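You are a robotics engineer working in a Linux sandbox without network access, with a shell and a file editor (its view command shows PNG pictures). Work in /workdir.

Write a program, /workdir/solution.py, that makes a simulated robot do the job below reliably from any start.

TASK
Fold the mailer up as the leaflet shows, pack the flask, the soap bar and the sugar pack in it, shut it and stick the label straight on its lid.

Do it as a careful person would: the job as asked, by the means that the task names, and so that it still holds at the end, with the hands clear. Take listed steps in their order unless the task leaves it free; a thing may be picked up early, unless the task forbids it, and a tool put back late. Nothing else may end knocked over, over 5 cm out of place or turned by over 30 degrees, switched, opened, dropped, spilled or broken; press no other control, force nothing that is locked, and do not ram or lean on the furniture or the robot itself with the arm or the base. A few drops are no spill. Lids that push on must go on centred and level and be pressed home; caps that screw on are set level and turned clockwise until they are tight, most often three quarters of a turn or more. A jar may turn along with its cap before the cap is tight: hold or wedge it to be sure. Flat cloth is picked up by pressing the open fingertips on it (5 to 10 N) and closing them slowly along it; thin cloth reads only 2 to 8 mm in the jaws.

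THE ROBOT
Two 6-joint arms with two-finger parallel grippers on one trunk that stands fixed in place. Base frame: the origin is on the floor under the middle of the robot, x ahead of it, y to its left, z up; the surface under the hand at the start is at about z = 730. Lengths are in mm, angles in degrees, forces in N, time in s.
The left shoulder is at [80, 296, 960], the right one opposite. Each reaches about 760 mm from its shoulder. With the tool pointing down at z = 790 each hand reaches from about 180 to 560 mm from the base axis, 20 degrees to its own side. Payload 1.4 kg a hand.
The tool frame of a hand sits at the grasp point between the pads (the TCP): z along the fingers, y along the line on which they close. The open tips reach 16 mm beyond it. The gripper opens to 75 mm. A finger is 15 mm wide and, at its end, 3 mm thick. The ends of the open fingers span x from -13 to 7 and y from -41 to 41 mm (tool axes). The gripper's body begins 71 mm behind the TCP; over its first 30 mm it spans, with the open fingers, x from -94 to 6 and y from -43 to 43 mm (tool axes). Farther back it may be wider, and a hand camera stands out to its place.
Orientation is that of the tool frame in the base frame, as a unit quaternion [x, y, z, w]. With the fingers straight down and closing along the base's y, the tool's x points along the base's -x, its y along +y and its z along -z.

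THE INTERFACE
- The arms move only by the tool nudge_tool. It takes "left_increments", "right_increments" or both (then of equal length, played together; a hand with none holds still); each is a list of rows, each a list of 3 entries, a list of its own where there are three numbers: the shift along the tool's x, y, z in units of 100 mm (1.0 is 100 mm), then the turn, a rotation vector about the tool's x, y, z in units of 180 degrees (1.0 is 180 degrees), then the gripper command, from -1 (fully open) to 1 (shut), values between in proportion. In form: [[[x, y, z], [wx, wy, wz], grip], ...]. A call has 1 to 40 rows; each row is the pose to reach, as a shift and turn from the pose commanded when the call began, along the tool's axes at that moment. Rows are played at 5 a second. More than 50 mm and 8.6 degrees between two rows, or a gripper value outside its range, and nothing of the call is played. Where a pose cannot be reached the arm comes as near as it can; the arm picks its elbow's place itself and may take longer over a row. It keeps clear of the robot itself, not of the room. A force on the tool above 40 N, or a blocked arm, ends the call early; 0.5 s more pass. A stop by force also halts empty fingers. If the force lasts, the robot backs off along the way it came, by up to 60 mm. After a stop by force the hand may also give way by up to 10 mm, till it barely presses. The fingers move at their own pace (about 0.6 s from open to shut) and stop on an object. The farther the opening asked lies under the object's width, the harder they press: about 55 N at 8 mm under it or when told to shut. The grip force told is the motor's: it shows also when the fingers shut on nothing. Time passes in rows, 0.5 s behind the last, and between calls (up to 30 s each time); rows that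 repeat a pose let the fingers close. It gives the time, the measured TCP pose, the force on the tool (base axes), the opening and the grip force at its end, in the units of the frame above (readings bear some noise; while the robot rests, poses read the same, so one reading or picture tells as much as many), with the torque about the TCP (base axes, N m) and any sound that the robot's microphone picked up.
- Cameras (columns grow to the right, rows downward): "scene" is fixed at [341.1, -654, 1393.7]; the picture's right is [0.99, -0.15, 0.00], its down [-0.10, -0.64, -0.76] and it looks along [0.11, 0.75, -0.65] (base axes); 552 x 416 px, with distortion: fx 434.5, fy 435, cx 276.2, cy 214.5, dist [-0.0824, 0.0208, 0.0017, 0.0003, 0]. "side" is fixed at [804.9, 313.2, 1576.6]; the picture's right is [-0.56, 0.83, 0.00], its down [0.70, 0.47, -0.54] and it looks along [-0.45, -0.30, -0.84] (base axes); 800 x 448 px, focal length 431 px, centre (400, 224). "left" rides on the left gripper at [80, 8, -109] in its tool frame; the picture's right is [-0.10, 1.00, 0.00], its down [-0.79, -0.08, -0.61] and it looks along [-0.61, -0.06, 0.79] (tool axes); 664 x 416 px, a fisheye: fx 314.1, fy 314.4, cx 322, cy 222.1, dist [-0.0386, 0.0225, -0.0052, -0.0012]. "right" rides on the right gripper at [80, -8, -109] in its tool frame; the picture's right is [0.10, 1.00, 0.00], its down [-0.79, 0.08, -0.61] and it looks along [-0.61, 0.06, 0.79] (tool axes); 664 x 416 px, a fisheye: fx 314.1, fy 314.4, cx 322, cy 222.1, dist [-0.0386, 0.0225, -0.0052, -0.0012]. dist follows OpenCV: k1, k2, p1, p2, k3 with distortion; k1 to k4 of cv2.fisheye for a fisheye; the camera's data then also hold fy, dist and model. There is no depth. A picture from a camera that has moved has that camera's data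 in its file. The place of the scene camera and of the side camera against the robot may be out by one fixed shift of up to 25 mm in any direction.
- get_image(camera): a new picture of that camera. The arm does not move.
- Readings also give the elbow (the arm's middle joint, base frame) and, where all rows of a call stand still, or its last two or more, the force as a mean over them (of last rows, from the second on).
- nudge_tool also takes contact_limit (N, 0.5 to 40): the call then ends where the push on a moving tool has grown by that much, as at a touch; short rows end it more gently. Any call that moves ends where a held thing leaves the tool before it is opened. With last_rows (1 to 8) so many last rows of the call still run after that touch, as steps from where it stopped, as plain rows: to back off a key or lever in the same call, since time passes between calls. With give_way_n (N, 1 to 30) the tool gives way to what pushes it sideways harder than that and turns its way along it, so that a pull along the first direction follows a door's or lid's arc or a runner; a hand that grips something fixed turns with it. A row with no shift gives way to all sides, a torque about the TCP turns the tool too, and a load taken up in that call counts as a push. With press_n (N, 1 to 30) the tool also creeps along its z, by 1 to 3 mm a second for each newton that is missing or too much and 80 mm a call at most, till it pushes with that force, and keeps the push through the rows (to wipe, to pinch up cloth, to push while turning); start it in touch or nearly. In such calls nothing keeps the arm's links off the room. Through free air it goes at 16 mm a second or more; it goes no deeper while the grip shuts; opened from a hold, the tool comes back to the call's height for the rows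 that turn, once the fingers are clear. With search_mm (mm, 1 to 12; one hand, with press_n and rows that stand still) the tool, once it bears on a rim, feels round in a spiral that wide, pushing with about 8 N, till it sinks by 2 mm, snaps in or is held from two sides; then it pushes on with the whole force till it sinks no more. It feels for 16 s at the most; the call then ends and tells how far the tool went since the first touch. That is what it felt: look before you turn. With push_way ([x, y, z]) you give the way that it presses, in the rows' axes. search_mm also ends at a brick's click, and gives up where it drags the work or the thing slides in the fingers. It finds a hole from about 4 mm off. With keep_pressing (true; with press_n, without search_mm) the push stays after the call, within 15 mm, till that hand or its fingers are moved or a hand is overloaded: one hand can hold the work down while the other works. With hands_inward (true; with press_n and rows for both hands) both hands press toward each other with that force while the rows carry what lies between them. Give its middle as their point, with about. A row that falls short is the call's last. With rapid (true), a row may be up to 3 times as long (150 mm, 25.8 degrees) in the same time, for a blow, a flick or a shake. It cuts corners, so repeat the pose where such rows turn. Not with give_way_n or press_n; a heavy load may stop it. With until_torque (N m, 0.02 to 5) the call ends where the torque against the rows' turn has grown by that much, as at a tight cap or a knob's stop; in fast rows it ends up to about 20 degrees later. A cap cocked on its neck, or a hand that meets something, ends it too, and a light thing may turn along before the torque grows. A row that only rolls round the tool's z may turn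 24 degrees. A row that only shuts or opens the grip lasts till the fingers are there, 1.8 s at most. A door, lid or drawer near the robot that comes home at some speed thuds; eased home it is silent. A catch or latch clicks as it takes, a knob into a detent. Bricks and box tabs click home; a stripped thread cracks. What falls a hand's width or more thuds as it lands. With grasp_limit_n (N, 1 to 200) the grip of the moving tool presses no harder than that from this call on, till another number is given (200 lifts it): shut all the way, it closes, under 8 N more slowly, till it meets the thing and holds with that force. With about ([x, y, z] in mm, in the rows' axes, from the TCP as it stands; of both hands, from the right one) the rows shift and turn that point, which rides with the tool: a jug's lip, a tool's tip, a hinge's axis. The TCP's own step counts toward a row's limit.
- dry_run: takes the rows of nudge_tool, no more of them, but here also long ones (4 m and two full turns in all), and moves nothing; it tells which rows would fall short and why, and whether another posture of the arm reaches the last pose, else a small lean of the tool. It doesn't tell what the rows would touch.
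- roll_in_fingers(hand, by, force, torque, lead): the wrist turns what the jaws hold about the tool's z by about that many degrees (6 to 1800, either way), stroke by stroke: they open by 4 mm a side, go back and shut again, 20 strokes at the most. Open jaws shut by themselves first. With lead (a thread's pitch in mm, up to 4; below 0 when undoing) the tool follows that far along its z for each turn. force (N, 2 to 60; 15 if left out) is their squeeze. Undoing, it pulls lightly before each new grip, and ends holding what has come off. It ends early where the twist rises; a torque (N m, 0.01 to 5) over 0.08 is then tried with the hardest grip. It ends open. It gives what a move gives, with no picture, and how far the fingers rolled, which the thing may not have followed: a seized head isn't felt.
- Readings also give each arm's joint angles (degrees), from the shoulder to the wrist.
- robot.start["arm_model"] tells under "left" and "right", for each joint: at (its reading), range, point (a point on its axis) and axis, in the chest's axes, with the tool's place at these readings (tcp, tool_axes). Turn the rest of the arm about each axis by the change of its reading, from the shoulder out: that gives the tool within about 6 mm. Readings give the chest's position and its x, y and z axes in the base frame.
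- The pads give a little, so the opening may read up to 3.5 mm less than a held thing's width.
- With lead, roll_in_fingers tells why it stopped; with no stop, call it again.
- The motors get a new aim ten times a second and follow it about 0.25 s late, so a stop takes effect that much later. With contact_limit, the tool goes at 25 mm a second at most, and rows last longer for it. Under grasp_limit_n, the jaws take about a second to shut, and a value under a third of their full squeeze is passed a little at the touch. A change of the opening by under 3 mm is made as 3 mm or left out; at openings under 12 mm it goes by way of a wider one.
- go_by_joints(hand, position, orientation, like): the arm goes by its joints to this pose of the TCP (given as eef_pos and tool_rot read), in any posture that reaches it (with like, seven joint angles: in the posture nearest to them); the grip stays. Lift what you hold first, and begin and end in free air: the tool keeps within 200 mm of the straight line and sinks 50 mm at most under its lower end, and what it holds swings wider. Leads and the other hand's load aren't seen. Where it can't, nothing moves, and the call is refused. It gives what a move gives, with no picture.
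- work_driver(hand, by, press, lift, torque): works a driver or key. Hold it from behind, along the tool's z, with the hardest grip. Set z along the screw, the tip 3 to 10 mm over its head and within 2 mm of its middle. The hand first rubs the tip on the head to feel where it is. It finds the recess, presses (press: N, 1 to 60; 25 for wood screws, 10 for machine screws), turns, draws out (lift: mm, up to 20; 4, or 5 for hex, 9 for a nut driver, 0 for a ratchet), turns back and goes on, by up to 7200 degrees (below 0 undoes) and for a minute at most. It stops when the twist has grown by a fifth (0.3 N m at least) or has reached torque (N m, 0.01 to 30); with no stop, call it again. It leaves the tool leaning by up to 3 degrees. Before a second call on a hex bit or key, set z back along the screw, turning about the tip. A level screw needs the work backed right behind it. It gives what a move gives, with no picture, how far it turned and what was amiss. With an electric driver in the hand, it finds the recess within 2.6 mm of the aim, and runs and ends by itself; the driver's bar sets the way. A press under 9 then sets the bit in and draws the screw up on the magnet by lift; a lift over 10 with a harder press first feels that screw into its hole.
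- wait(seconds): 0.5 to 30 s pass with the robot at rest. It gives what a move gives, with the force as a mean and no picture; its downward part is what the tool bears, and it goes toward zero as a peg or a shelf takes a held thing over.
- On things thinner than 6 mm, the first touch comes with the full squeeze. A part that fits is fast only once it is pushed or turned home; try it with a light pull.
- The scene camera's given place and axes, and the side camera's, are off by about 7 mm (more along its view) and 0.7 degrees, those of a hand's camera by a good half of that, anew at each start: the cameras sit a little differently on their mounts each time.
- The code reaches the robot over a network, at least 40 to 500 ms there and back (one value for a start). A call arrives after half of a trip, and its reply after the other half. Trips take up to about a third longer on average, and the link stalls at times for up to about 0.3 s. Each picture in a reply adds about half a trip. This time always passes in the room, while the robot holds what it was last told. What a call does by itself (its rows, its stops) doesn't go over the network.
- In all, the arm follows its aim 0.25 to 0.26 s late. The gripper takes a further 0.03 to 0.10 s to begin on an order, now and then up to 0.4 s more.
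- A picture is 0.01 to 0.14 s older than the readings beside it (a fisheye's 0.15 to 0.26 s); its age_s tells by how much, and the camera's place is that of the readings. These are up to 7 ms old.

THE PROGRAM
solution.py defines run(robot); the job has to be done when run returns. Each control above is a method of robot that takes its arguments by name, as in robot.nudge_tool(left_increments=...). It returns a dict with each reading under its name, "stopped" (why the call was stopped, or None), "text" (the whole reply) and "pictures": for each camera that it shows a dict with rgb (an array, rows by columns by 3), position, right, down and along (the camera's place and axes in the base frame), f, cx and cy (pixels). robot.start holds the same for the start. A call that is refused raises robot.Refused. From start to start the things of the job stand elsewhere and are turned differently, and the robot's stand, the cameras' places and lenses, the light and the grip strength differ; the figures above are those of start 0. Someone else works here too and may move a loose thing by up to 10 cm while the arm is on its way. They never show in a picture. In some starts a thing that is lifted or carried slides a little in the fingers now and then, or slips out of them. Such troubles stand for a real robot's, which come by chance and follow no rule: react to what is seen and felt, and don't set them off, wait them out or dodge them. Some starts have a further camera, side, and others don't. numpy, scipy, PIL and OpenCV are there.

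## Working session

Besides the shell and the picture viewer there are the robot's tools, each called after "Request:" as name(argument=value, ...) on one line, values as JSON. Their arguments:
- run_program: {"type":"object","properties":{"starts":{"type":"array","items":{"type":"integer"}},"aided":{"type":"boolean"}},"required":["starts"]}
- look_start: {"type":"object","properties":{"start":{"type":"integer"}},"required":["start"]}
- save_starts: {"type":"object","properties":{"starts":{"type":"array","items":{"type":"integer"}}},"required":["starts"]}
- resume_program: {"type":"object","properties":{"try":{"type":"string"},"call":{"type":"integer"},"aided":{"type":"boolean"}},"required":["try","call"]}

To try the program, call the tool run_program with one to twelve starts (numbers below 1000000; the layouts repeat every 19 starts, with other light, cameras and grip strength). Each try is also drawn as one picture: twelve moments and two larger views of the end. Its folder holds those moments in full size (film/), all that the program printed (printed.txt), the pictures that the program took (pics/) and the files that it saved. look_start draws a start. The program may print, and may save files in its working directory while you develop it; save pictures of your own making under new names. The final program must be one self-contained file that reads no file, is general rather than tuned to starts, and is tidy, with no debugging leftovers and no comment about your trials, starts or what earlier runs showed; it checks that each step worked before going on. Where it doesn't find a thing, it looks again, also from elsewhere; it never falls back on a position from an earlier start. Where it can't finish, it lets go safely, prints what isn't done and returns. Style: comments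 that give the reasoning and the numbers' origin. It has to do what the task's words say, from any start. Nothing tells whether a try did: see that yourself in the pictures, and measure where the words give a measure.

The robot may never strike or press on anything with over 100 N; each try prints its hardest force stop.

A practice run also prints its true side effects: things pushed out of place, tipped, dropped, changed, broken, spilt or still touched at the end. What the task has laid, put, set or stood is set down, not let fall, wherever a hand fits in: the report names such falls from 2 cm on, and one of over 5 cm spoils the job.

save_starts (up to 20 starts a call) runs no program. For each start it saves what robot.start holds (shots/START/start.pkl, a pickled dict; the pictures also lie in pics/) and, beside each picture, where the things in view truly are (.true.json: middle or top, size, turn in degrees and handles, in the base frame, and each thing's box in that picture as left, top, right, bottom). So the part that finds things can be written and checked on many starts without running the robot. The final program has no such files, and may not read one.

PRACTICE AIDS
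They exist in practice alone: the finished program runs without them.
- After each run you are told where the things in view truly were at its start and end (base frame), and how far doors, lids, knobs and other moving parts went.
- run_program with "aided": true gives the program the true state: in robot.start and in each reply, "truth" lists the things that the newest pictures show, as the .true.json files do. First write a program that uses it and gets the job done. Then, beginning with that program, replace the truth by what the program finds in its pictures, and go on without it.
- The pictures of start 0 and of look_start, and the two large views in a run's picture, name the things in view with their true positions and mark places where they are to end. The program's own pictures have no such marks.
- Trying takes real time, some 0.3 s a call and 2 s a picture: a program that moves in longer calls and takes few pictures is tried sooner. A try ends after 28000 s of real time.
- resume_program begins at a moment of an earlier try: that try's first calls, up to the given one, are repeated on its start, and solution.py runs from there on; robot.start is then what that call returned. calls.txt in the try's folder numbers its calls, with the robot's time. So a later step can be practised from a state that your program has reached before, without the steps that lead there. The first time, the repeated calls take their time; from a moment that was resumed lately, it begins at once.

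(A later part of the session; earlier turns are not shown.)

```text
truly, at the start (base frame, mm): mailer middle [330.0, -24.0, 732.0], turned -73.0 degrees; flask middle [256.0, 361.0, 740.0], turned -165.0 degrees; mailer inside top [334.0, -23.0, 733.0], turned -73.0 degrees; soap bar middle [439.0, 330.0, 740.0], turned -91.0 degrees; sugar pack middle [508.0, 229.0, 740.0], turned 16.0 degrees; label middle [283.0, -303.0, 805.0], turned -111.0 degrees; mailer front wall middle [244.0, -50.0, 732.0], turned to 0.0 degrees (shut 90.0, open 0.0); mailer left inner wall middle [271.0, 171.0, 732.0], turned to 0.0 degrees (shut 90.0, open 0.0); mailer left wall top middle [281.0, 138.0, 732.0], turned to 0.0 degrees (shut 90.0, open 0.0); mailer right front ear middle [282.0, -171.0, 732.0], turned to 0.0 degrees (shut 90.0, open 0.0); mailer right outer wall middle [369.0, -153.0, 732.0], turned to 0.0 degrees (shut 90.0, open 0.0); mailer left back ear middle [379.0, 122.0, 732.0], turned to 0.0 degrees (shut 90.0, open 0.0); mailer left outer wall middle [291.0, 105.0, 732.0], turned to 0.0 degrees (shut 90.0, open 0.0); mailer left front ear middle [208.0, 71.0, 732.0], turned to 0.0 degrees (shut 90.0, open 0.0); mailer back wall middle [417.0, 2.0, 732.0], turned to -0.0 degrees (shut 90.0, open 0.0); mailer right wall top middle [380.0, -187.0, 732.0], turned to -0.0 degrees (shut 90.0, open 0.0)
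truly, at the end (base frame, mm): mailer middle [330.0, -24.0, 732.0], turned -73.0 degrees; flask middle [256.0, 361.0, 740.0], turned -165.0 degrees; mailer inside top [334.0, -23.0, 733.0], turned -73.0 degrees; soap bar middle [439.0, 330.0, 740.0], turned -91.0 degrees; sugar pack middle [508.0, 229.0, 740.0], turned 16.0 degrees; label middle [283.0, -305.0, 868.0], turned -112.0 degrees; label feeder middle [339.0, -325.0, 767.0], turned -111.0 degrees; mailer right front ear middle [282.0, -171.0, 732.0], turned to 0.0 degrees (shut 90.0, open 0.0); mailer right inner wall middle [389.0, -220.0, 732.0], turned to -0.0 degrees (shut 90.0, open 0.0); mailer right wall top middle [380.0, -187.0, 732.0], turned to -0.0 degrees (shut 90.0, open 0.0); mailer right outer wall middle [369.0, -153.0, 732.0], turned to 0.0 degrees (shut 90.0, open 0.0); mailer front wall middle [244.0, -50.0, 732.0], turned to 0.0 degrees (shut 90.0, open 0.0); mailer right back ear middle [452.0, -119.0, 732.0], turned to -0.0 degrees (shut 90.0, open 0.0); mailer left inner wall middle [271.0, 171.0, 732.0], turned to 0.0 degrees (shut 90.0, open 0.0); mailer left wall top middle [281.0, 138.0, 732.0], turned to 0.0 degrees (shut 90.0, open 0.0); mailer left back ear middle [379.0, 122.0, 732.0], turned to 0.0 degrees (shut 90.0, open 0.0)
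truly, parts that move: mailer front wall turns from 90 (shut) to 0 (open) degrees: 0 at the start, 0 to 0 on the way, 0 at the end; mailer left inner wall turns from 90 (shut) to 0 (open) degrees: 0 at the start, 0 to 0 on the way, 0 at the end; mailer left wall top turns from 90 (shut) to 0 (open) degrees: 0 at the start, 0 to 0 on the way, 0 at the end; mailer right front ear turns from 90 (shut) to 0 (open) degrees: 0 at the start, 0 to 0 on the way, 0 at the end; mailer right outer wall turns from 90 (shut) to 0 (open) degrees: 0 at the start, 0 to 0 on the way, 0 at the end; mailer left back ear turns from 90 (shut) to 0 (open) degrees: 0 at the start, 0 to 0 on the way, 0 at the end; mailer left outer wall turns from 90 (shut) to 0 (open) degrees: 0 at the start, 0 to 0 on the way, 0 at the end; mailer left front ear turns from 90 (shut) to 0 (open) degrees: 0 at the start, 0 to 0 on the way, 0 at the end

start 354: the program crashed; ended at 183 s after 69 calls; force stops 0; side effects: po label is still touched; picture: runs/110_start354/film.png
truly, at the start (base frame, mm): mailer middle [333.0, 29.0, 731.0], turned -96.0 degrees; flask middle [311.0, 352.0, 740.0], turned 73.0 degrees; mailer inside top [337.0, 28.0, 733.0], turned -96.0 degrees; soap bar middle [614.0, 364.0, 740.0], turned 105.0 degrees; sugar pack middle [465.0, 290.0, 740.0], turned -25.0 degrees; label middle [519.0, -341.0, 805.0], turned -88.0 degrees; mailer front wall middle [243.0, 38.0, 731.0], turned to 0.0 degrees (shut 90.0, open 0.0); mailer right front ear middle [231.0, -87.0, 731.0], turned to -0.0 degrees (shut 90.0, open 0.0); mailer right outer wall middle [318.0, -106.0, 731.0], turned to -0.0 degrees (shut 90.0, open 0.0); mailer right wall top middle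 [315.0, -140.0, 731.0], turned to 0.0 degrees (shut 90.0, open 0.0); mailer back wall middle [423.0, 19.0, 731.0], turned to -0.0 degrees (shut 90.0, open 0.0); mailer right inner wall middle [311.0, -174.0, 731.0], turned to 0.0 degrees (shut 90.0, open 0.0); mailer right back ear middle [408.0, -106.0, 731.0], turned to 0.0 degrees (shut 90.0, open 0.0); mailer left inner wall middle [355.0, 231.0, 731.0], turned to 0.0 degrees (shut 90.0, open 0.0); mailer left front ear middle [258.0, 163.0, 731.0], turned to -0.0 degrees (shut 90.0, open 0.0); mailer left wall top middle [351.0, 197.0, 731.0], turned to 0.0 degrees (shut 90.0, open 0.0)
truly, at the end (base frame, mm): mailer middle [333.0, 29.0, 731.0], turned -96.0 degrees; flask middle [311.0, 352.0, 740.0], turned 73.0 degrees; mailer inside top [337.0, 28.0, 733.0], turned -96.0 degrees; soap bar middle [614.0, 364.0, 740.0], turned 105.0 degrees; sugar pack middle [465.0, 290.0, 740.0], turned -25.0 degrees; label middle [512.0, -340.0, 853.0], turned -87.0 degrees; label feeder middle [578.0, -338.0, 767.0], turned -88.0 degrees; mailer right lid wing middle [500.0, -105.0, 731.0], turned to 0.0 degrees (shut 90.0, open 0.0); mailer left inner wall middle [355.0, 231.0, 731.0], turned to 0.0 degrees (shut 90.0, open 0.0); mailer right inner wall middle [311.0, -174.0, 731.0], turned to 0.0 degrees (shut 90.0, open 0.0); mailer right back ear middle [408.0, -106.0, 731.0], turned to 0.0 degrees (shut 90.0, open 0.0); mailer left wall top middle [351.0, 197.0, 731.0], turned to 0.0 degrees (shut 90.0, open 0.0); mailer right wall top middle [315.0, -140.0, 731.0], turned to 0.0 degrees (shut 90.0, open 0.0); mailer left front ear middle [258.0, 163.0, 731.0], turned to -0.0 degrees (shut 90.0, open 0.0); mailer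 left outer wall middle [347.0, 163.0, 731.0], turned to -0.0 degrees (shut 90.0, open 0.0); mailer right outer wall middle [318.0, -106.0, 731.0], turned to -0.0 degrees (shut 90.0, open 0.0)
truly, parts that move: mailer front wall turns from 90 (shut) to 0 (open) degrees: 0 at the start, 0 to 0 on the way, 0 at the end; mailer right front ear turns from 90 (shut) to 0 (open) degrees: -0 at the start, -0 to -0 on the way, -0 at the end; mailer right outer wall turns from 90 (shut) to 0 (open) degrees: -0 at the start, -0 to -0 on the way, -0 at the end; mailer right wall top turns from 90 (shut) to 0 (open) degrees: 0 at the start, 0 to 0 on the way, 0 at the end; mailer back wall turns from 90 (shut) to 0 (open) degrees: -0 at the start, -0 to -0 on the way, -0 at the end; mailer right inner wall turns from 90 (shut) to 0 (open) degrees: 0 at the start, 0 to 0 on the way, 0 at the end; mailer right back ear turns from 90 (shut) to 0 (open) degrees: 0 at the start, 0 to 0 on the way, 0 at the end; mailer left inner wall turns from 90 (shut) to 0 (open) degrees: 0 at the start, 0 to 0 on the way, 0 at the end

start 355: the program crashed; ended at 148 s after 69 calls; force stops 0; side effects: po label is still touched; picture: runs/110_start355/film.png
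truly, at the start (base frame, mm): mailer middle [283.0, -17.0, 731.0], turned -114.0 degrees; flask middle [287.0, 398.0, 740.0], turned -154.0 degrees; mailer inside top [287.0, -19.0, 733.0], turned -114.0 degrees; soap bar middle [598.0, 385.0, 740.0], turned 64.0 degrees; sugar pack middle [529.0, 215.0, 740.0], turned -71.0 degrees; label middle [279.0, -311.0, 805.0], turned -106.0 degrees; mailer back wall middle [366.0, -54.0, 731.0], turned to -0.0 degrees (shut 90.0, open 0.0); mailer left inner wall middle [366.0, 169.0, 731.0], turned to 0.0 degrees (shut 90.0, open 0.0); mailer right back ear middle [313.0, -169.0, 731.0], turned to 0.0 degrees (shut 90.0, open 0.0); mailer left wall top middle [352.0, 138.0, 731.0], turned to 0.0 degrees (shut 90.0, open 0.0); mailer right outer wall middle [228.0, -141.0, 731.0], turned to -0.0 degrees (shut 90.0, open 0.0); mailer left front ear middle [253.0, 134.0, 731.0], turned to -0.0 degrees (shut 90.0, open 0.0); mailer left outer wall middle [338.0, 106.0, 731.0], turned to -0.0 degrees (shut 90.0, open 0.0); mailer lid middle [447.0, -90.0, 731.0], turned to -0.0 degrees (shut 90.0, open 0.0); mailer right wall top middle [214.0, -173.0, 731.0], turned to 0.0 degrees (shut 90.0, open 0.0); mailer right lid wing middle [401.0, -196.0, 731.0], turned to 0.0 degrees (shut 90.0, open 0.0)
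truly, at the end (base frame, mm): mailer middle [283.0, -17.0, 731.0], turned -114.0 degrees; flask middle [287.0, 398.0, 740.0], turned -154.0 degrees; mailer inside top [287.0, -19.0, 733.0], turned -114.0 degrees; soap bar middle [598.0, 385.0, 740.0], turned 64.0 degrees; sugar pack middle [529.0, 215.0, 740.0], turned -71.0 degrees; label middle [277.0, -311.0, 867.0], turned -106.0 degrees; label feeder middle [336.0, -327.0, 767.0], turned -106.0 degrees; mailer right inner wall middle [200.0, -204.0, 731.0], turned to 0.0 degrees (shut 90.0, open 0.0); mailer right wall top middle [214.0, -173.0, 731.0], turned to 0.0 degrees (shut 90.0, open 0.0); mailer right back ear middle [313.0, -169.0, 731.0], turned to 0.0 degrees (shut 90.0, open 0.0); mailer right outer wall middle [228.0, -141.0, 731.0], turned to -0.0 degrees (shut 90.0, open 0.0); mailer right lid wing middle [401.0, -196.0, 731.0], turned to 0.0 degrees (shut 90.0, open 0.0); mailer right front ear middle [150.0, -96.0, 731.0], turned to -0.0 degrees (shut 90.0, open 0.0); mailer back wall middle [366.0, -54.0, 731.0], turned to -0.0 degrees (shut 90.0, open 0.0); mailer lid middle [447.0, -90.0, 731.0], turned to -0.0 degrees (shut 90.0, open 0.0); mailer left inner wall middle [366.0, 169.0, 731.0], turned to 0.0 degrees (shut 90.0, open 0.0)
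truly, parts that move: mailer back wall turns from 90 (shut) to 0 (open) degrees: -0 at the start, -0 to -0 on the way, -0 at the end; mailer left inner wall turns from 90 (shut) to 0 (open) degrees: 0 at the start, 0 to 0 on the way, 0 at the end; mailer right back ear turns from 90 (shut) to 0 (open) degrees: 0 at the start, 0 to 0 on the way, 0 at the end; mailer left wall top turns from 90 (shut) to 0 (open) degrees: 0 at the start, 0 to 0 on the way, 0 at the end; mailer right outer wall turns from 90 (shut) to 0 (open) degrees: -0 at the start, -0 to -0 on the way, -0 at the end; mailer left front ear turns from 90 (shut) to 0 (open) degrees: -0 at the start, -0 to -0 on the way, -0 at the end; mailer left outer wall turns from 90 (shut) to 0 (open) degrees: -0 at the start, -0 to -0 on the way, -0 at the end; mailer lid turns from 90 (shut) to 0 (open) degrees: -0 at the start, -0 to -0 on the way, -0 at the end

start 356: the program crashed; ended at 151 s after 69 calls; force stops 0; side effects: none; picture: runs/110_start356/film.png
truly, at the start (base frame, mm): mailer middle [293.0, 25.0, 731.0], turned -83.0 degrees; flask middle [424.0, 407.0, 740.0], turned -174.0 degrees; mailer inside top [297.0, 25.0, 733.0], turned -83.0 degrees; soap bar middle [433.0, 320.0, 740.0], turned -9.0 degrees; sugar pack middle [551.0, 390.0, 740.0], turned -122.0 degrees; label middle [458.0, -243.0, 805.0], turned -107.0 degrees; mailer front wall middle [204.0, 14.0, 731.0], turned to 0.0 degrees (shut 90.0, open 0.0); mailer back wall middle [383.0, 35.0, 731.0], turned to -0.0 degrees (shut 90.0, open 0.0); mailer right outer wall middle [309.0, -109.0, 731.0], turned to -0.0 degrees (shut 90.0, open 0.0); mailer right front ear middle [219.0, -111.0,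 731.0], turned to -0.0 degrees (shut 90.0, open 0.0); mailer left outer wall middle [278.0, 159.0, 731.0], turned to -0.0 degrees (shut 90.0, open 0.0); mailer left front ear middle [190.0, 140.0, 731.0], turned to -0.0 degrees (shut 90.0, open 0.0); mailer right wall top middle [313.0, -144.0, 731.0], turned to 0.0 degrees (shut 90.0, open 0.0); mailer right back ear middle [396.0, -91.0, 731.0], turned to 0.0 degrees (shut 90.0, open 0.0); mailer left back ear middle [367.0, 160.0, 731.0], turned to 0.0 degrees (shut 90.0, open 0.0); mailer left wall top middle [274.0, 193.0, 731.0], turned to 0.0 degrees (shut 90.0, open 0.0)
truly, at the end (base frame, mm): mailer middle [293.0, 25.0, 731.0], turned -83.0 degrees; flask middle [424.0, 407.0, 740.0], turned -174.0 degrees; mailer inside top [297.0, 25.0, 733.0], turned -83.0 degrees; soap bar middle [433.0, 320.0, 740.0], turned -9.0 degrees; sugar pack middle [551.0, 390.0, 740.0], turned -122.0 degrees; label middle [464.0, -243.0, 805.0], turned -106.0 degrees; label feeder middle [515.0, -260.0, 767.0], turned -107.0 degrees; mailer right inner wall middle [317.0, -178.0, 731.0], turned to 0.0 degrees (shut 90.0, open 0.0); mailer right back ear middle [396.0, -91.0, 731.0], turned to 0.0 degrees (shut 90.0, open 0.0); mailer right wall top middle [313.0, -144.0, 731.0], turned to 0.0 degrees (shut 90.0, open 0.0); mailer right lid wing middle [485.0, -69.0, 731.0], turned to 0.0 degrees (shut 90.0, open 0.0); mailer right outer wall middle [309.0, -109.0, 731.0], turned to -0.0 degrees (shut 90.0, open 0.0); mailer left inner wall middle [270.0, 227.0, 731.0], turned to 0.0 degrees (shut 90.0, open 0.0); mailer right front ear middle [219.0, -111.0, 731.0], turned to -0.0 degrees (shut 90.0, open 0.0); mailer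 left wall top middle [274.0, 193.0, 731.0], turned to 0.0 degrees (shut 90.0, open 0.0); mailer back wall middle [383.0, 35.0, 731.0], turned to -0.0 degrees (shut 90.0, open 0.0)
truly, parts that move: mailer front wall turns from 90 (shut) to 0 (open) degrees: 0 at the start, 0 to 0 on the way, 0 at the end; mailer back wall turns from 90 (shut) to 0 (open) degrees: -0 at the start, -0 to -0 on the way, -0 at the end; mailer right outer wall turns from 90 (shut) to 0 (open) degrees: -0 at the start, -0 to -0 on the way, -0 at the end; mailer right front ear turns from 90 (shut) to 0 (open) degrees: -0 at the start, -0 to -0 on the way, -0 at the end; mailer left outer wall turns from 90 (shut) to 0 (open) degrees: -0 at the start, -0 to -0 on the way, -0 at the end; mailer left front ear turns from 90 (shut) to 0 (open) degrees: -0 at the start, -0 to -0 on the way, -0 at the end; mailer right wall top turns from 90 (shut) to 0 (open) degrees: 0 at the start, 0 to 0 on the way, 0 at the end; mailer right back ear turns from 90 (shut) to 0 (open) degrees: 0 at the start, 0 to 0 on the way, 0 at the end

start 357: the program crashed; ended at 147 s after 69 calls; force stops 0; side effects: po label is still touched; picture: runs/110_start357/film.png
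truly, at the start (base frame, mm): mailer middle [275.0, 162.0, 731.0], turned -84.0 degrees; flask middle [353.0, 447.0, 740.0], turned 4.0 degrees; mailer inside top [279.0, 162.0, 733.0], turned -84.0 degrees; soap bar middle [491.0, 427.0, 740.0], turned 73.0 degrees; sugar pack middle [225.0, 452.0, 740.0], turned -96.0 degrees; label middle [243.0, -300.0, 805.0], turned -65.0 degrees; mailer right outer wall middle [290.0, 28.0, 731.0], turned to -0.0 degrees (shut 90.0, open 0.0); mailer right wall top middle [294.0, -7.0, 731.0], turned to 0.0 degrees (shut 90.0, open 0.0); mailer right front ear middle [200.0, 27.0, 731.0], turned to -0.0 degrees (shut 90.0, open 0.0); mailer right inner wall middle [298.0, -41.0, 731.0], turned to 0.0 degrees (shut 90.0, open 0.0); mailer left inner wall middle [252.0, 365.0, 731.0], turned to 0.0 degrees (shut 90.0, open 0.0); mailer left wall top middle [256.0, 331.0, 731.0], turned to 0.0 degrees (shut 90.0, open 0.0); mailer right back ear middle [378.0, 47.0, 731.0], turned to 0.0 degrees (shut 90.0, open 0.0); mailer left outer wall middle [260.0, 296.0, 731.0], turned to -0.0 degrees (shut 90.0, open 0.0); mailer left front ear middle [172.0, 278.0, 731.0], turned to -0.0 degrees (shut 90.0, open 0.0); mailer front wall middle [185.0, 152.0, 731.0], turned to 0.0 degrees (shut 90.0, open 0.0)
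truly, at the end (base frame, mm): mailer middle [275.0, 162.0, 731.0], turned -84.0 degrees; flask middle [353.0, 447.0, 740.0], turned 4.0 degrees; mailer inside top [279.0, 162.0, 733.0], turned -84.0 degrees; soap bar middle [491.0, 427.0, 740.0], turned 73.0 degrees; sugar pack middle [225.0, 452.0, 740.0], turned -96.0 degrees; label middle [243.0, -306.0, 860.0], turned -64.0 degrees; label feeder middle [297.0, -274.0, 767.0], turned -65.0 degrees; mailer left inner wall middle [252.0, 365.0, 731.0], turned to 0.0 degrees (shut 90.0, open 0.0); mailer left wall top middle [256.0, 331.0, 731.0], turned to 0.0 degrees (shut 90.0, open 0.0); mailer left outer wall middle [260.0, 296.0, 731.0], turned to -0.0 degrees (shut 90.0, open 0.0); mailer left back ear middle [350.0, 297.0, 731.0], turned to 0.0 degrees (shut 90.0, open 0.0); mailer left lid wing middle [441.0, 297.0, 731.0], turned to 0.0 degrees (shut 90.0, open 0.0); mailer left front ear middle [172.0, 278.0, 731.0], turned to -0.0 degrees (shut 90.0, open 0.0); mailer right inner wall middle [298.0, -41.0, 731.0], turned to 0.0 degrees (shut 90.0, open 0.0); mailer back wall middle [365.0, 172.0, 731.0], turned to -0.0 degrees (shut 90.0, open 0.0); mailer lid middle [453.0, 182.0, 731.0], turned to -0.0 degrees (shut 90.0, open 0.0)
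truly, parts that move: mailer right outer wall turns from 90 (shut) to 0 (open) degrees: -0 at the start, -0 to -0 on the way, -0 at the end; mailer right wall top turns from 90 (shut) to 0 (open) degrees: 0 at the start, 0 to 0 on the way, 0 at the end; mailer right front ear turns from 90 (shut) to 0 (open) degrees: -0 at the start, -0 to -0 on the way, -0 at the end; mailer right inner wall turns from 90 (shut) to 0 (open) degrees: 0 at the start, 0 to 0 on the way, 0 at the end; mailer left inner wall turns from 90 (shut) to 0 (open) degrees: 0 at the start, 0 to 0 on the way, 0 at the end; mailer left wall top turns from 90 (shut) to 0 (open) degrees: 0 at the start, 0 to 0 on the way, 0 at the end; mailer right back ear turns from 90 (shut) to 0 (open) degrees: 0 at the start, 0 to 0 on the way, 0 at the end; mailer left outer wall turns from 90 (shut) to 0 (open) degrees: -0 at the start, -0 to -0 on the way, -0 at the end

start 358: the program crashed; ended at 146 s after 69 calls; force stops 0; side effects: po label is still touched; picture: runs/110_start358/film.png
truly, at the start (base frame, mm): mailer middle [297.0, -54.0, 731.0], turned -94.0 degrees; flask middle [224.0, 393.0, 740.0], turned -83.0 degrees; mailer inside top [301.0, -55.0, 733.0], turned -94.0 degrees; soap bar middle [386.0, 279.0, 740.0], turned -96.0 degrees; sugar pack middle [275.0, 270.0, 740.0], turned 72.0 degrees; label middle [326.0, -383.0, 805.0], turned -118.0 degrees; mailer front wall middle [207.0, -49.0, 731.0], turned to 0.0 degrees (shut 90.0, open 0.0); mailer left inner wall middle [310.0, 149.0, 731.0], turned to 0.0 degrees (shut 90.0, open 0.0); mailer left wall top middle [308.0, 115.0, 731.0], turned to 0.0 degrees (shut 90.0, open 0.0); mailer back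 wall middle [387.0, -60.0, 731.0], turned to -0.0 degrees (shut 90.0, open 0.0); mailer left outer wall middle [305.0, 80.0, 731.0], turned to -0.0 degrees (shut 90.0, open 0.0); mailer left front ear middle [216.0, 77.0, 731.0], turned to -0.0 degrees (shut 90.0, open 0.0); mailer right outer wall middle [288.0, -189.0, 731.0], turned to -0.0 degrees (shut 90.0, open 0.0); mailer right front ear middle [200.0, -175.0, 731.0], turned to -0.0 degrees (shut 90.0, open 0.0); mailer left back ear middle [394.0, 66.0, 731.0], turned to 0.0 degrees (shut 90.0, open 0.0); mailer right back ear middle [378.0, -186.0, 731.0], turned to 0.0 degrees (shut 90.0, open 0.0)
truly, at the end (base frame, mm): mailer middle [297.0, -54.0, 731.0], turned -94.0 degrees; flask middle [224.0, 393.0, 740.0], turned -83.0 degrees; mailer inside top [301.0, -55.0, 733.0], turned -94.0 degrees; soap bar middle [386.0, 279.0, 740.0], turned -96.0 degrees; sugar pack middle [275.0, 270.0, 740.0], turned 72.0 degrees; label middle [329.0, -384.0, 869.0], turned -118.0 degrees; label feeder middle [379.0, -411.0, 767.0], turned -118.0 degrees; mailer right inner wall middle [284.0, -258.0, 731.0], turned to 0.0 degrees (shut 90.0, open 0.0); mailer right wall top middle [286.0, -224.0, 731.0], turned to 0.0 degrees (shut 90.0, open 0.0); mailer right outer wall middle [288.0, -189.0, 731.0], turned to -0.0 degrees (shut 90.0, open 0.0); mailer right back ear middle [378.0, -186.0, 731.0], turned to 0.0 degrees (shut 90.0, open 0.0); mailer right front ear middle [200.0, -175.0, 731.0], turned to -0.0 degrees (shut 90.0, open 0.0); mailer right lid wing middle [469.0, -181.0, 731.0], turned to 0.0 degrees (shut 90.0, open 0.0); mailer left inner wall middle [310.0, 149.0, 731.0], turned to 0.0 degrees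 (shut 90.0, open 0.0); mailer left wall top middle [308.0, 115.0, 731.0], turned to 0.0 degrees (shut 90.0, open 0.0); mailer back wall middle [387.0, -60.0, 731.0], turned to -0.0 degrees (shut 90.0, open 0.0)
truly, parts that move: mailer front wall turns from 90 (shut) to 0 (open) degrees: 0 at the start, 0 to 0 on the way, 0 at the end; mailer left inner wall turns from 90 (shut) to 0 (open) degrees: 0 at the start, 0 to 0 on the way, 0 at the end; mailer left wall top turns from 90 (shut) to 0 (open) degrees: 0 at the start, 0 to 0 on the way, 0 at the end; mailer back wall turns from 90 (shut) to 0 (open) degrees: -0 at the start, -0 to -0 on the way, -0 at the end; mailer left outer wall turns from 90 (shut) to 0 (open) degrees: -0 at the start, -0 to -0 on the way, -0 at the end; mailer left front ear turns from 90 (shut) to 0 (open) degrees: -0 at the start, -0 to -0 on the way, -0 at the end; mailer right outer wall turns from 90 (shut) to 0 (open) degrees: -0 at the start, -0 to -0 on the way, -0 at the end; mailer right front ear turns from 90 (shut) to 0 (open) degrees: -0 at the start, -0 to -0 on the way, -0 at the end

start 359: the program crashed; ended at 155 s after 69 calls; force stops 0; side effects: po label is still touched; picture: runs/110_start359/film.png
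truly, at the start (base frame, mm): mailer middle [272.0, 58.0, 731.0], turned -86.0 degrees; flask middle [428.0, 362.0, 740.0], turned -63.0 degrees; mailer inside top [276.0, 58.0, 733.0], turned -86.0 degrees; soap bar middle [545.0, 387.0, 740.0], turned -166.0 degrees; sugar pack middle [405.0, 496.0, 740.0], turned 137.0 degrees; label middle [462.0, -276.0, 805.0], turned -110.0 degrees; mailer right outer wall middle [282.0, -77.0, 731.0], turned to -0.0 degrees (shut 90.0, open 0.0); mailer right front ear middle [192.0, -75.0, 731.0], turned to -0.0 degrees (shut 90.0, open 0.0); mailer front wall middle [182.0, 51.0, 731.0], turned to -0.0 degrees (shut 90.0, open 0.0); mailer right wall top middle [284.0, -111.0, 731.0], turned to 0.0 degrees (shut 90.0, open 0.0); mailer right back ear middle [370.0, -61.0, 731.0], turned to 0.0 degrees (shut 90.0, open 0.0); mailer back wall middle [362.0, 65.0, 731.0], turned to -0.0 degrees (shut 90.0, open 0.0); mailer right inner wall middle [287.0, -146.0, 731.0], turned to 0.0 degrees (shut 90.0, open 0.0); mailer right lid wing middle [460.0, -44.0, 731.0], turned to 0.0 degrees (shut 90.0, open 0.0); mailer lid middle [451.0, 71.0, 731.0], turned to -0.0 degrees (shut 90.0, open 0.0); mailer left outer wall middle [262.0, 193.0, 731.0], turned to -0.0 degrees (shut 90.0, open 0.0)
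truly, at the end (base frame, mm): mailer middle [272.0, 58.0, 731.0], turned -86.0 degrees; flask middle [428.0, 362.0, 740.0], turned -63.0 degrees; mailer inside top [276.0, 58.0, 733.0], turned -86.0 degrees; soap bar middle [545.0, 387.0, 740.0], turned -166.0 degrees; sugar pack middle [405.0, 496.0, 740.0], turned 137.0 degrees; label middle [458.0, -269.0, 859.0], turned -109.0 degrees; label feeder middle [518.0, -296.0, 767.0], turned -110.0 degrees; mailer right inner wall middle [287.0, -146.0, 731.0], turned to 0.0 degrees (shut 90.0, open 0.0); mailer right back ear middle [370.0, -61.0, 731.0], turned to 0.0 degrees (shut 90.0, open 0.0); mailer left inner wall middle [257.0, 262.0, 731.0], turned to 0.0 degrees (shut 90.0, open 0.0); mailer right wall top middle [284.0, -111.0, 731.0], turned to 0.0 degrees (shut 90.0, open 0.0); mailer right lid wing middle [460.0, -44.0, 731.0], turned to 0.0 degrees (shut 90.0, open 0.0); mailer left wall top middle [259.0, 227.0, 731.0], turned to 0.0 degrees (shut 90.0, open 0.0); mailer right outer wall middle [282.0, -77.0, 731.0], turned to -0.0 degrees (shut 90.0, open 0.0); mailer left outer wall middle [262.0, 193.0, 731.0], turned to -0.0 degrees (shut 90.0, open 0.0); mailer left back ear middle [351.0, 190.0, 731.0], turned to 0.0 degrees (shut 90.0, open 0.0)
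truly, parts that move: mailer right outer wall turns from 90 (shut) to 0 (open) degrees: -0 at the start, -0 to -0 on the way, -0 at the end; mailer right front ear turns from 90 (shut) to 0 (open) degrees: -0 at the start, -0 to -0 on the way, -0 at the end; mailer front wall turns from 90 (shut) to 0 (open) degrees: -0 at the start, -0 to -0 on the way, -0 at the end; mailer right wall top turns from 90 (shut) to 0 (open) degrees: 0 at the start, 0 to 0 on the way, 0 at the end; mailer right back ear turns from 90 (shut) to 0 (open) degrees: 0 at the start, 0 to 0 on the way, 0 at the end; mailer back wall turns from 90 (shut) to 0 (open) degrees: -0 at the start, -0 to -0 on the way, -0 at the end; mailer right inner wall turns from 90 (shut) to 0 (open) degrees: 0 at the start, 0 to 0 on the way, 0 at the end; mailer right lid wing turns from 90 (shut) to 0 (open) degrees: 0 at the start, 0 to 0 on the way, 0 at the end

start 360: the program crashed; ended at 148 s after 69 calls; force stops 0; side effects: po label is still touched; picture: runs/110_start360/film.png
truly, at the start (base frame, mm): mailer middle [319.0, 78.0, 731.0], turned -95.0 degrees; flask middle [308.0, 396.0, 740.0], turned -51.0 degrees; mailer inside top [323.0, 77.0, 733.0], turned -95.0 degrees; soap bar middle [447.0, 454.0, 740.0], turned -7.0 degrees; sugar pack middle [563.0, 371.0, 740.0], turned 5.0 degrees; label middle [403.0, -198.0, 805.0], turned -64.0 degrees; mailer right front ear middle [219.0, -40.0, 731.0], turned to -0.0 degrees (shut 90.0, open 0.0); mailer right outer wall middle [307.0, -57.0, 731.0], turned to -0.0 degrees (shut 90.0, open 0.0); mailer front wall middle [229.0, 86.0, 731.0], turned to 0.0 degrees (shut 90.0, open 0.0); mailer right wall top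 middle [304.0, -91.0, 731.0], turned to 0.0 degrees (shut 90.0, open 0.0); mailer right inner wall middle [301.0, -126.0, 731.0], turned to 0.0 degrees (shut 90.0, open 0.0); mailer right back ear middle [397.0, -56.0, 731.0], turned to 0.0 degrees (shut 90.0, open 0.0); mailer left inner wall middle [336.0, 281.0, 731.0], turned to 0.0 degrees (shut 90.0, open 0.0); mailer back wall middle [409.0, 70.0, 731.0], turned to -0.0 degrees (shut 90.0, open 0.0); mailer left wall top middle [334.0, 247.0, 731.0], turned to 0.0 degrees (shut 90.0, open 0.0); mailer left outer wall middle [331.0, 212.0, 731.0], turned to -0.0 degrees (shut 90.0, open 0.0)
truly, at the end (base frame, mm): mailer middle [319.0, 78.0, 731.0], turned -95.0 degrees; flask middle [308.0, 396.0, 740.0], turned -51.0 degrees; mailer inside top [323.0, 77.0, 733.0], turned -95.0 degrees; soap bar middle [447.0, 454.0, 740.0], turned -7.0 degrees; sugar pack middle [563.0, 371.0, 740.0], turned 5.0 degrees; label middle [407.0, -195.0, 868.0], turned -64.0 degrees; label feeder middle [456.0, -171.0, 767.0], turned -64.0 degrees; mailer right inner wall middle [301.0, -126.0, 731.0], turned to 0.0 degrees (shut 90.0, open 0.0); mailer right wall top middle [304.0, -91.0, 731.0], turned to 0.0 degrees (shut 90.0, open 0.0); mailer right back ear middle [397.0, -56.0, 731.0], turned to 0.0 degrees (shut 90.0, open 0.0); mailer right outer wall middle [307.0, -57.0, 731.0], turned to -0.0 degrees (shut 90.0, open 0.0); mailer right lid wing middle [488.0, -53.0, 731.0], turned to 0.0 degrees (shut 90.0, open 0.0); mailer left inner wall middle [336.0, 281.0, 731.0], turned to 0.0 degrees (shut 90.0, open 0.0); mailer left wall top middle [334.0, 247.0, 731.0], turned to 0.0 degrees (shut 90.0, open 0.0);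 mailer right front ear middle [219.0, -40.0, 731.0], turned to -0.0 degrees (shut 90.0, open 0.0); mailer left outer wall middle [331.0, 212.0, 731.0], turned to -0.0 degrees (shut 90.0, open 0.0)
truly, parts that move: mailer right front ear turns from 90 (shut) to 0 (open) degrees: -0 at the start, -0 to -0 on the way, -0 at the end; mailer right outer wall turns from 90 (shut) to 0 (open) degrees: -0 at the start, -0 to -0 on the way, -0 at the end; mailer front wall turns from 90 (shut) to 0 (open) degrees: 0 at the start, 0 to 0 on the way, 0 at the end; mailer right wall top turns from 90 (shut) to 0 (open) degrees: 0 at the start, 0 to 0 on the way, 0 at the end; mailer right inner wall turns from 90 (shut) to 0 (open) degrees: 0 at the start, 0 to 0 on the way, 0 at the end; mailer right back ear turns from 90 (shut) to 0 (open) degrees: 0 at the start, 0 to 0 on the way, 0 at the end; mailer left inner wall turns from 90 (shut) to 0 (open) degrees: 0 at the start, 0 to 0 on the way, 0 at the end; mailer back wall turns from 90 (shut) to 0 (open) degrees: -0 at the start, -0 to -0 on the way, -0 at the end

start 361: the program crashed; ended at 159 s after 69 calls; force stops 0; side effects: po label is still touched; picture: runs/110_start361/film.png
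truly, at the start (base frame, mm): mailer middle [371.0, 35.0, 731.0], turned -127.0 degrees; flask middle [413.0, 320.0, 740.0], turned -149.0 degrees; mailer inside top [374.0, 33.0, 733.0], turned -127.0 degrees; soap bar middle [638.0, 232.0, 740.0], turned -177.0 degrees; sugar pack middle [545.0, 276.0, 740.0], turned 113.0 degrees; label middle [491.0, -295.0, 805.0], turned -98.0 degrees; mailer right outer wall middle [290.0, -72.0, 731.0], turned to -0.0 degrees (shut 90.0, open 0.0); mailer right back ear middle [366.0, -119.0, 731.0], turned to 0.0 degrees (shut 90.0, open 0.0); mailer right wall top middle [268.0, -100.0, 731.0], turned to 0.0 degrees (shut 90.0, open 0.0); mailer right inner wall middle [248.0, -128.0, 731.0], turned to 0.0 degrees (shut 90.0, open 0.0); mailer right front ear middle [224.0, -12.0, 731.0], turned to -0.0 degrees (shut 90.0, open 0.0); mailer back wall middle [443.0, -20.0, 731.0], turned to -0.0 degrees (shut 90.0, open 0.0); mailer right lid wing middle [445.0, -165.0, 731.0], turned to 0.0 degrees (shut 90.0, open 0.0); mailer left front ear middle [376.0, 190.0, 731.0], turned to -0.0 degrees (shut 90.0, open 0.0); mailer front wall middle [299.0, 90.0, 731.0], turned to 0.0 degrees (shut 90.0, open 0.0); mailer lid middle [514.0, -73.0, 731.0], turned to -0.0 degrees (shut 90.0, open 0.0)
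truly, at the end (base frame, mm): mailer middle [371.0, 35.0, 731.0], turned -127.0 degrees; flask middle [413.0, 320.0, 740.0], turned -149.0 degrees; mailer inside top [374.0, 33.0, 733.0], turned -127.0 degrees; soap bar middle [638.0, 232.0, 740.0], turned -177.0 degrees; sugar pack middle [545.0, 276.0, 740.0], turned 113.0 degrees; label middle [493.0, -290.0, 861.0], turned -97.0 degrees; label feeder middle [550.0, -303.0, 767.0], turned -98.0 degrees; mailer right lid wing middle [445.0, -165.0, 731.0], turned to 0.0 degrees (shut 90.0, open 0.0); mailer tuck flap middle [582.0, -125.0, 731.0], turned to -0.0 degrees (shut 90.0, open 0.0); mailer right back ear middle [366.0, -119.0, 731.0], turned to 0.0 degrees (shut 90.0, open 0.0); mailer lid middle [514.0, -73.0, 731.0], turned to -0.0 degrees (shut 90.0, open 0.0); mailer back wall middle [443.0, -20.0, 731.0], turned to -0.0 degrees (shut 90.0, open 0.0); mailer left front ear middle [376.0, 190.0, 731.0], turned to -0.0 degrees (shut 90.0, open 0.0); mailer right inner wall middle [248.0, -128.0, 731.0], turned to 0.0 degrees (shut 90.0, open 0.0); mailer right wall top middle [268.0, -100.0, 731.0], turned to 0.0 degrees (shut 90.0, open 0.0); mailer right outer wall middle [290.0, -72.0, 731.0], turned to -0.0 degrees (shut 90.0, open 0.0)
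truly, parts that move: mailer right outer wall turns from 90 (shut) to 0 (open) degrees: -0 at the start, -0 to -0 on the way, -0 at the end; mailer right back ear turns from 90 (shut) to 0 (open) degrees: 0 at the start, 0 to 0 on the way, 0 at the end; mailer right wall top turns from 90 (shut) to 0 (open) degrees: 0 at the start, 0 to 0 on the way, 0 at the end; mailer right inner wall turns from 90 (shut) to 0 (open) degrees: 0 at the start, 0 to 0 on the way, 0 at the end; mailer right front ear turns from 90 (shut) to 0 (open) degrees: -0 at the start, -0 to -0 on the way, -0 at the end; mailer back wall turns from 90 (shut) to 0 (open) degrees: -0 at the start, -0 to -0 on the way, -0 at the end; mailer right lid wing turns from 90 (shut) to 0 (open) degrees: 0 at the start, 0 to 0 on the way, 0 at the end; mailer left front ear turns from 90 (shut) to 0 (open) degrees: -0 at the start, -0 to -0 on the way, -0 at the end
```

```bash
cd /workdir && cp old/final_109.py solution.py && for s in 353 356 354 352 359 358 355 357; do echo == $s; grep -h PEEL runs/110_start$s/*.txt | sed 's/.*PEEL//' | awk '!a[$0]++' | grep -v -E "^ (up|above)" | tr -s ' ' | cut -c1-110; done; for s in 350 351 360 361; do echo == $s; grep -h PEEL runs/110_start$s/*.txt | sed 's/.*PEEL//' | awk '!a[$0]++' | grep -E "var|seen|k3" | tr -s ' '| cut -c1-110; done
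```

```text
== 353
 var 0 0 0 grip (0, 28, 0) truth in L [-1.2 0.4 0. ]
 seen [-2.1 -0.1 0. ]
 k0 tip [ -0.7 -34.9 -17.2] w 66.2 label [0. 0. 0.] tilt 0 yaw 0
 seen [-3.5 1.6 0. ]
 k1 tip [ -2.7 -14. -16.2] w 66.2 label [0. 0. 0.] tilt 0 yaw 0
 k2 tip [ -1.6 -14.7 -1.6] w 19.6 label [0.9 0.3 5. ] tilt 0 yaw 0
 k3 tip [-1.3 -8. 6.4] w 0.2 label [2.8 1. 9. ] tilt 12 yaw -1
 pulled tip [ -1.7 -25.5 34.8] w 0.2 label [ 1.3 -17.7 29. ] tilt 42 yaw -1
== 356
 var 0 6 0 grip (0, 28, 0) truth in L [ 2.8 -6.4 0. ]
 seen [-0.6 1.1 0. ]
 k0 tip [ 0.7 -35.6 -10.8] w 66.3 label [0. 0. 0.] tilt 0 yaw 0
 seen [-0.5 0.4 0. ]
 k1 tip [ -0.5 -16. -11.9] w 66.3 label [0. 0. 0.] tilt 0 yaw 0
 k2 tip [ 3.3 -17.5 1.4] w 20.3 label [-1.7 5.8 0. ] tilt 0 yaw 1
 k3 tip [-0.3 -7.1 13.3] w 0.0 label [-1.7 5.8 0. ] tilt 0 yaw 1
 pulled tip [ -1. -23. 42.3] w 0.0 label [-1.7 5.8 0. ] tilt 0 yaw 1
== 354
 var 0 -6 0 grip (0, 28, 0) truth in L [ 2.1 -3.5 0. ]
 seen [-1.4 4.4 0. ]
 k0 tip [ 1.7 -35.8 -23.4] w 66.0 label [0. 0. 0.] tilt 0 yaw 0
 seen [-2.4 4.4 0. ]
 k1 tip [ 1.5 -13.7 -20.1] w 66.0 label [0. 0. 0.] tilt 0 yaw 0
 k2 tip [ 1.1 -13.5 -7.5] w 20.1 label [0. 0. 2.] tilt 0 yaw 0
 k3 tip [ 1. -6.1 1. ] w 0.3 label [-0.1 -2. 5. ] tilt 6 yaw 0
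 pulled tip [ 0.1 -26. 26.3] w 0.3 label [ -1.9 -24.9 19. ] tilt 53 yaw 1
== 352
 var 8 0 0 grip (0, 28, 0) truth in L [ 4.2 -5.6 0. ]
 seen [0.3 0.4 0. ]
 k0 tip [ 0.5 -27.1 -18.6] w 66.1 label [0. 0. 0.] tilt 0 yaw 0
 seen [-0.5 0.6 0. ]
 k1 tip [ 0.4 -9.6 -18.2] w 66.1 label [0. 0. 2.] tilt 0 yaw 0
 k2 tip [ 0.7 -4.9 -3.2] w 20.1 label [-1.5 2.8 10. ] tilt 24 yaw 0
 k3 tip [ 2.2 -0.1 4.1] w 1.9 label [ 0.5 3.1 13. ] tilt 53 yaw -1
 pulled tip [ -0.2 -18.9 31.7] w 0.4 label [ -2.4 -21.7 33. ] tilt 62 yaw 0
== 359
 var -4 0 0 grip (0, 28, 0) truth in L [-5.5 -1.2 0. ]
 seen [-1.3 0.6 0. ]
 k0 tip [ 0.5 -40.1 -17.6] w 66.1 label [0. 0. 0.] tilt 0 yaw 0
 seen [-3.1 1.8 0. ]
 k1 tip [ -1. -20.2 -15.4] w 66.1 label [0. 0. 0.] tilt 0 yaw 0
 k2 tip [ 5.5 -22.2 -5.9] w 20.1 label [0. 0. 0.] tilt 0 yaw 0
 k3 tip [ 4.3 -12.8 8.3] w 0.1 label [ 1. -2.8 8. ] tilt 7 yaw 0
 pulled tip [ 1.5 -29.8 33.4] w 0.1 label [ -2.4 -25.4 21. ] tilt 64 yaw 0
== 358
 var 4 -4 0 grip (0, 28, 0) truth in L [0.3 1.2 0. ]
 seen [-0.8 0.1 0. ]
 k0 tip [ 0.5 -31.8 -21.9] w 66.0 label [0. 0. 0.] tilt 0 yaw 0
 seen [-1.8 0.7 0. ]
 k1 tip [ -0.3 -12. -20.8] w 66.0 label [0. 0. 0.] tilt 0 yaw 0
 k2 tip [ -0.9 -10.9 -4.5] w 20.4 label [0.9 0.5 6. ] tilt 0 yaw 0
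 k3 tip [0.1 0.2 8. ] w 0.3 label [ 1.6 7.7 12. ] tilt 31 yaw -1
 pulled tip [ -0.9 -20.1 32.9] w 0.3 label [ 1.8 -13.8 31. ] tilt 41 yaw 0
== 355
 var 0 0 0 grip (0, 28, 0) truth in L [ 1.7 -7.7 0. ]
 seen [-2.4 2.5 0. ]
 k0 tip [ 0.3 -36. -18.5] w 66.0 label [0. 0. 0.] tilt 0 yaw 0
 seen [-3.8 3.6 0. ]
 k1 tip [ 0.9 -17.7 -17.9] w 66.0 label [0. 0. 0.] tilt 0 yaw 0
 k2 tip [ -2. -11.9 1.1] w 20.1 label [0. 0. 7.] tilt 16 yaw 0
 k3 tip [-2.8 -5.8 8.6] w 0.3 label [ 0.3 -1. 10. ] tilt 21 yaw 0
 pulled tip [ -2.2 -25.5 34.8] w 0.3 label [ 0.1 -22.8 27. ] tilt 52 yaw 0
== 357
 var 0 0 0 grip (180, 23, -44) truth in L [-2.8 -2.6 0. ]
 seen [1.8 1. 0. ]
 k0 tip [ -1.5 -36.9 -17.8] w 75.1 label [0. 0. 0.] tilt 0 yaw 0
 seen [1. 0.8 0. ]
 k1 tip [ 3. -16.4 -17. ] w 75.1 label [0. 0. 0.] tilt 0 yaw 0
 k2 tip [ -2.1 -19.9 -5.6] w 20.4 label [0. 0. 0.] tilt 0 yaw 0
 k3 tip [-1.3 -8.7 5.4] w 0.4 label [-2.7 1.3 8. ] tilt 4 yaw 1
 pulled tip [ 0.5 -25.1 32.5] w 0.4 label [ 0.5 -20.1 23. ] tilt 55 yaw 1
== 350
 var 4 0 0 grip (0, 28, 0) truth in L [ 2.1 -3.7 0. ]
 seen [-1.1 1.8 0. ]
 seen [-3.3 2.4 0. ]
 k3 tip [-0.7 2.1 12.2] w 0.4 label [-0.6 8. 16. ] tilt 60 yaw 2
== 351
 var 8 0 0 grip (0, 28, 0) truth in L [-2.9 6.6 0. ]
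 seen [-1.4 1.2 0. ]
 seen [-1.9 1.1 0. ]
 k3 tip [ 1.2 1.5 10.8] w 0.3 label [-1.2 8. 13. ] tilt 52 yaw 0
== 360
 var 8 0 1 grip (0, 28, 0) truth in L [ 8.2 -2.2 0. ]
 seen [-0.9 0.8 0. ]
 seen [-1.9 1.5 0. ]
 k3 tip [ 1.4 5.1 10.9] w 0.4 label [ 0.6 12.1 14. ] tilt 58 yaw 0
== 361
 var 4 0 1 grip (0, 28, 0) truth in L [-5.2 6.1 0. ]
 seen [-1.8 -0.1 0. ]
 seen [-2.2 -0.4 0. ]
 k3 tip [ 2.8 -5.5 2.2] w 0.1 label [0.6 3.1 7. ] tilt 0 yaw 1
```

```bash
cd /workdir && python3 - <<'E'
p='src/pack.py'; s=open(p).read()
a='''lifts it about the peel bar (at Y = -2) into the pads' plane. Jaws that closed on it as it lies would wring it off the bar."""'''
b='''lifts it about the peel bar (at Y = -2) into the pads' plane. Jaws that closed on it as it lies would wring it off the bar.
        The tip rises midway between the bar and the free edge (Y = -23): near the edge it would push the label back instead."""'''
assert a in s; s=s.replace(a,b)
a='(-16, -18, wide), (-15, -2, 20)'; assert a in s
s=s.replace(a,'(-15, -21, wide), (-12, -5, 26)'); open(p,'w').write(s)
E
cat > exp/peel2.py <<'E'
RESCUE = False
CAP = 500
VAR = {283:(0,6,28), 279:(-2,5,28), 243:(0,5,28), 375:(0,0,50), 378:(5,-4,50), 456:(-3,5,50), 519:(0,-5,28), 458:(0,6,28), 326:(5,-4,28), 462:(-4,3,28), 403:(0,-4,23), 491:(0,0,42)}
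def experiment(d):
    Job.find_leaflet = lambda self: None
    b = whole(d, 1)
    t0 = dict(d.truth['label'])
    dY, dZ, lean = VAR[min(VAR, key=lambda k: abs(k - t0['centre'][0]))]
    L = b.things['label'].T
    hand = nearer(L); arm = b.arms[hand]
    def rating(*grip):
        keys = b.peeling_path(grip)
        keys += [(pose(60 * UP) @ T, opening) for T, opening in keys[::3]]
        return b.rate(hand, keys, but=['label'])
    grip = b.choose([g for g in Packer.LABEL_GRIPS if g[1] <= lean], rating, 'label')
    b.things['label'].T = L @ pose([0, dY, dZ])
    path, openings = zip(*b.peeling_path(grip))
    b.travel(hand, pose(60 * UP) @ path[0], openings[0])
    b.creep(hand, path[0], 30 * UP)
    b.go(hand, *path, opening=openings, speed=3, grasp_limit_n=200, hold=4)
    b.go(hand, pose(28 * UP - 18 * L[:3, 1]) @ path[-1], speed=4)
    b.go(hand, pose(60 * UP) @ path[-1])
    b.picture(hand); t = d.truth['label']
    d.say('PEEL', dY, dZ, grip, 'tip', apply(inv(L) @ arm.true_pose(), b.lower_tip(grip, arm.width)).round(1),
          'label', (L[:3, :3].T @ np.subtract(t['centre'], t0['centre'])).round(1), 'tilt', t.get('tilt'), 'yaw', round(t['yaw'] - t0['yaw']))
_run = run
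def run(robot):
    _run(robot)
    raise SystemExit(1)
E
python3 tools/build.py peel2
```

```text
(no output)
```

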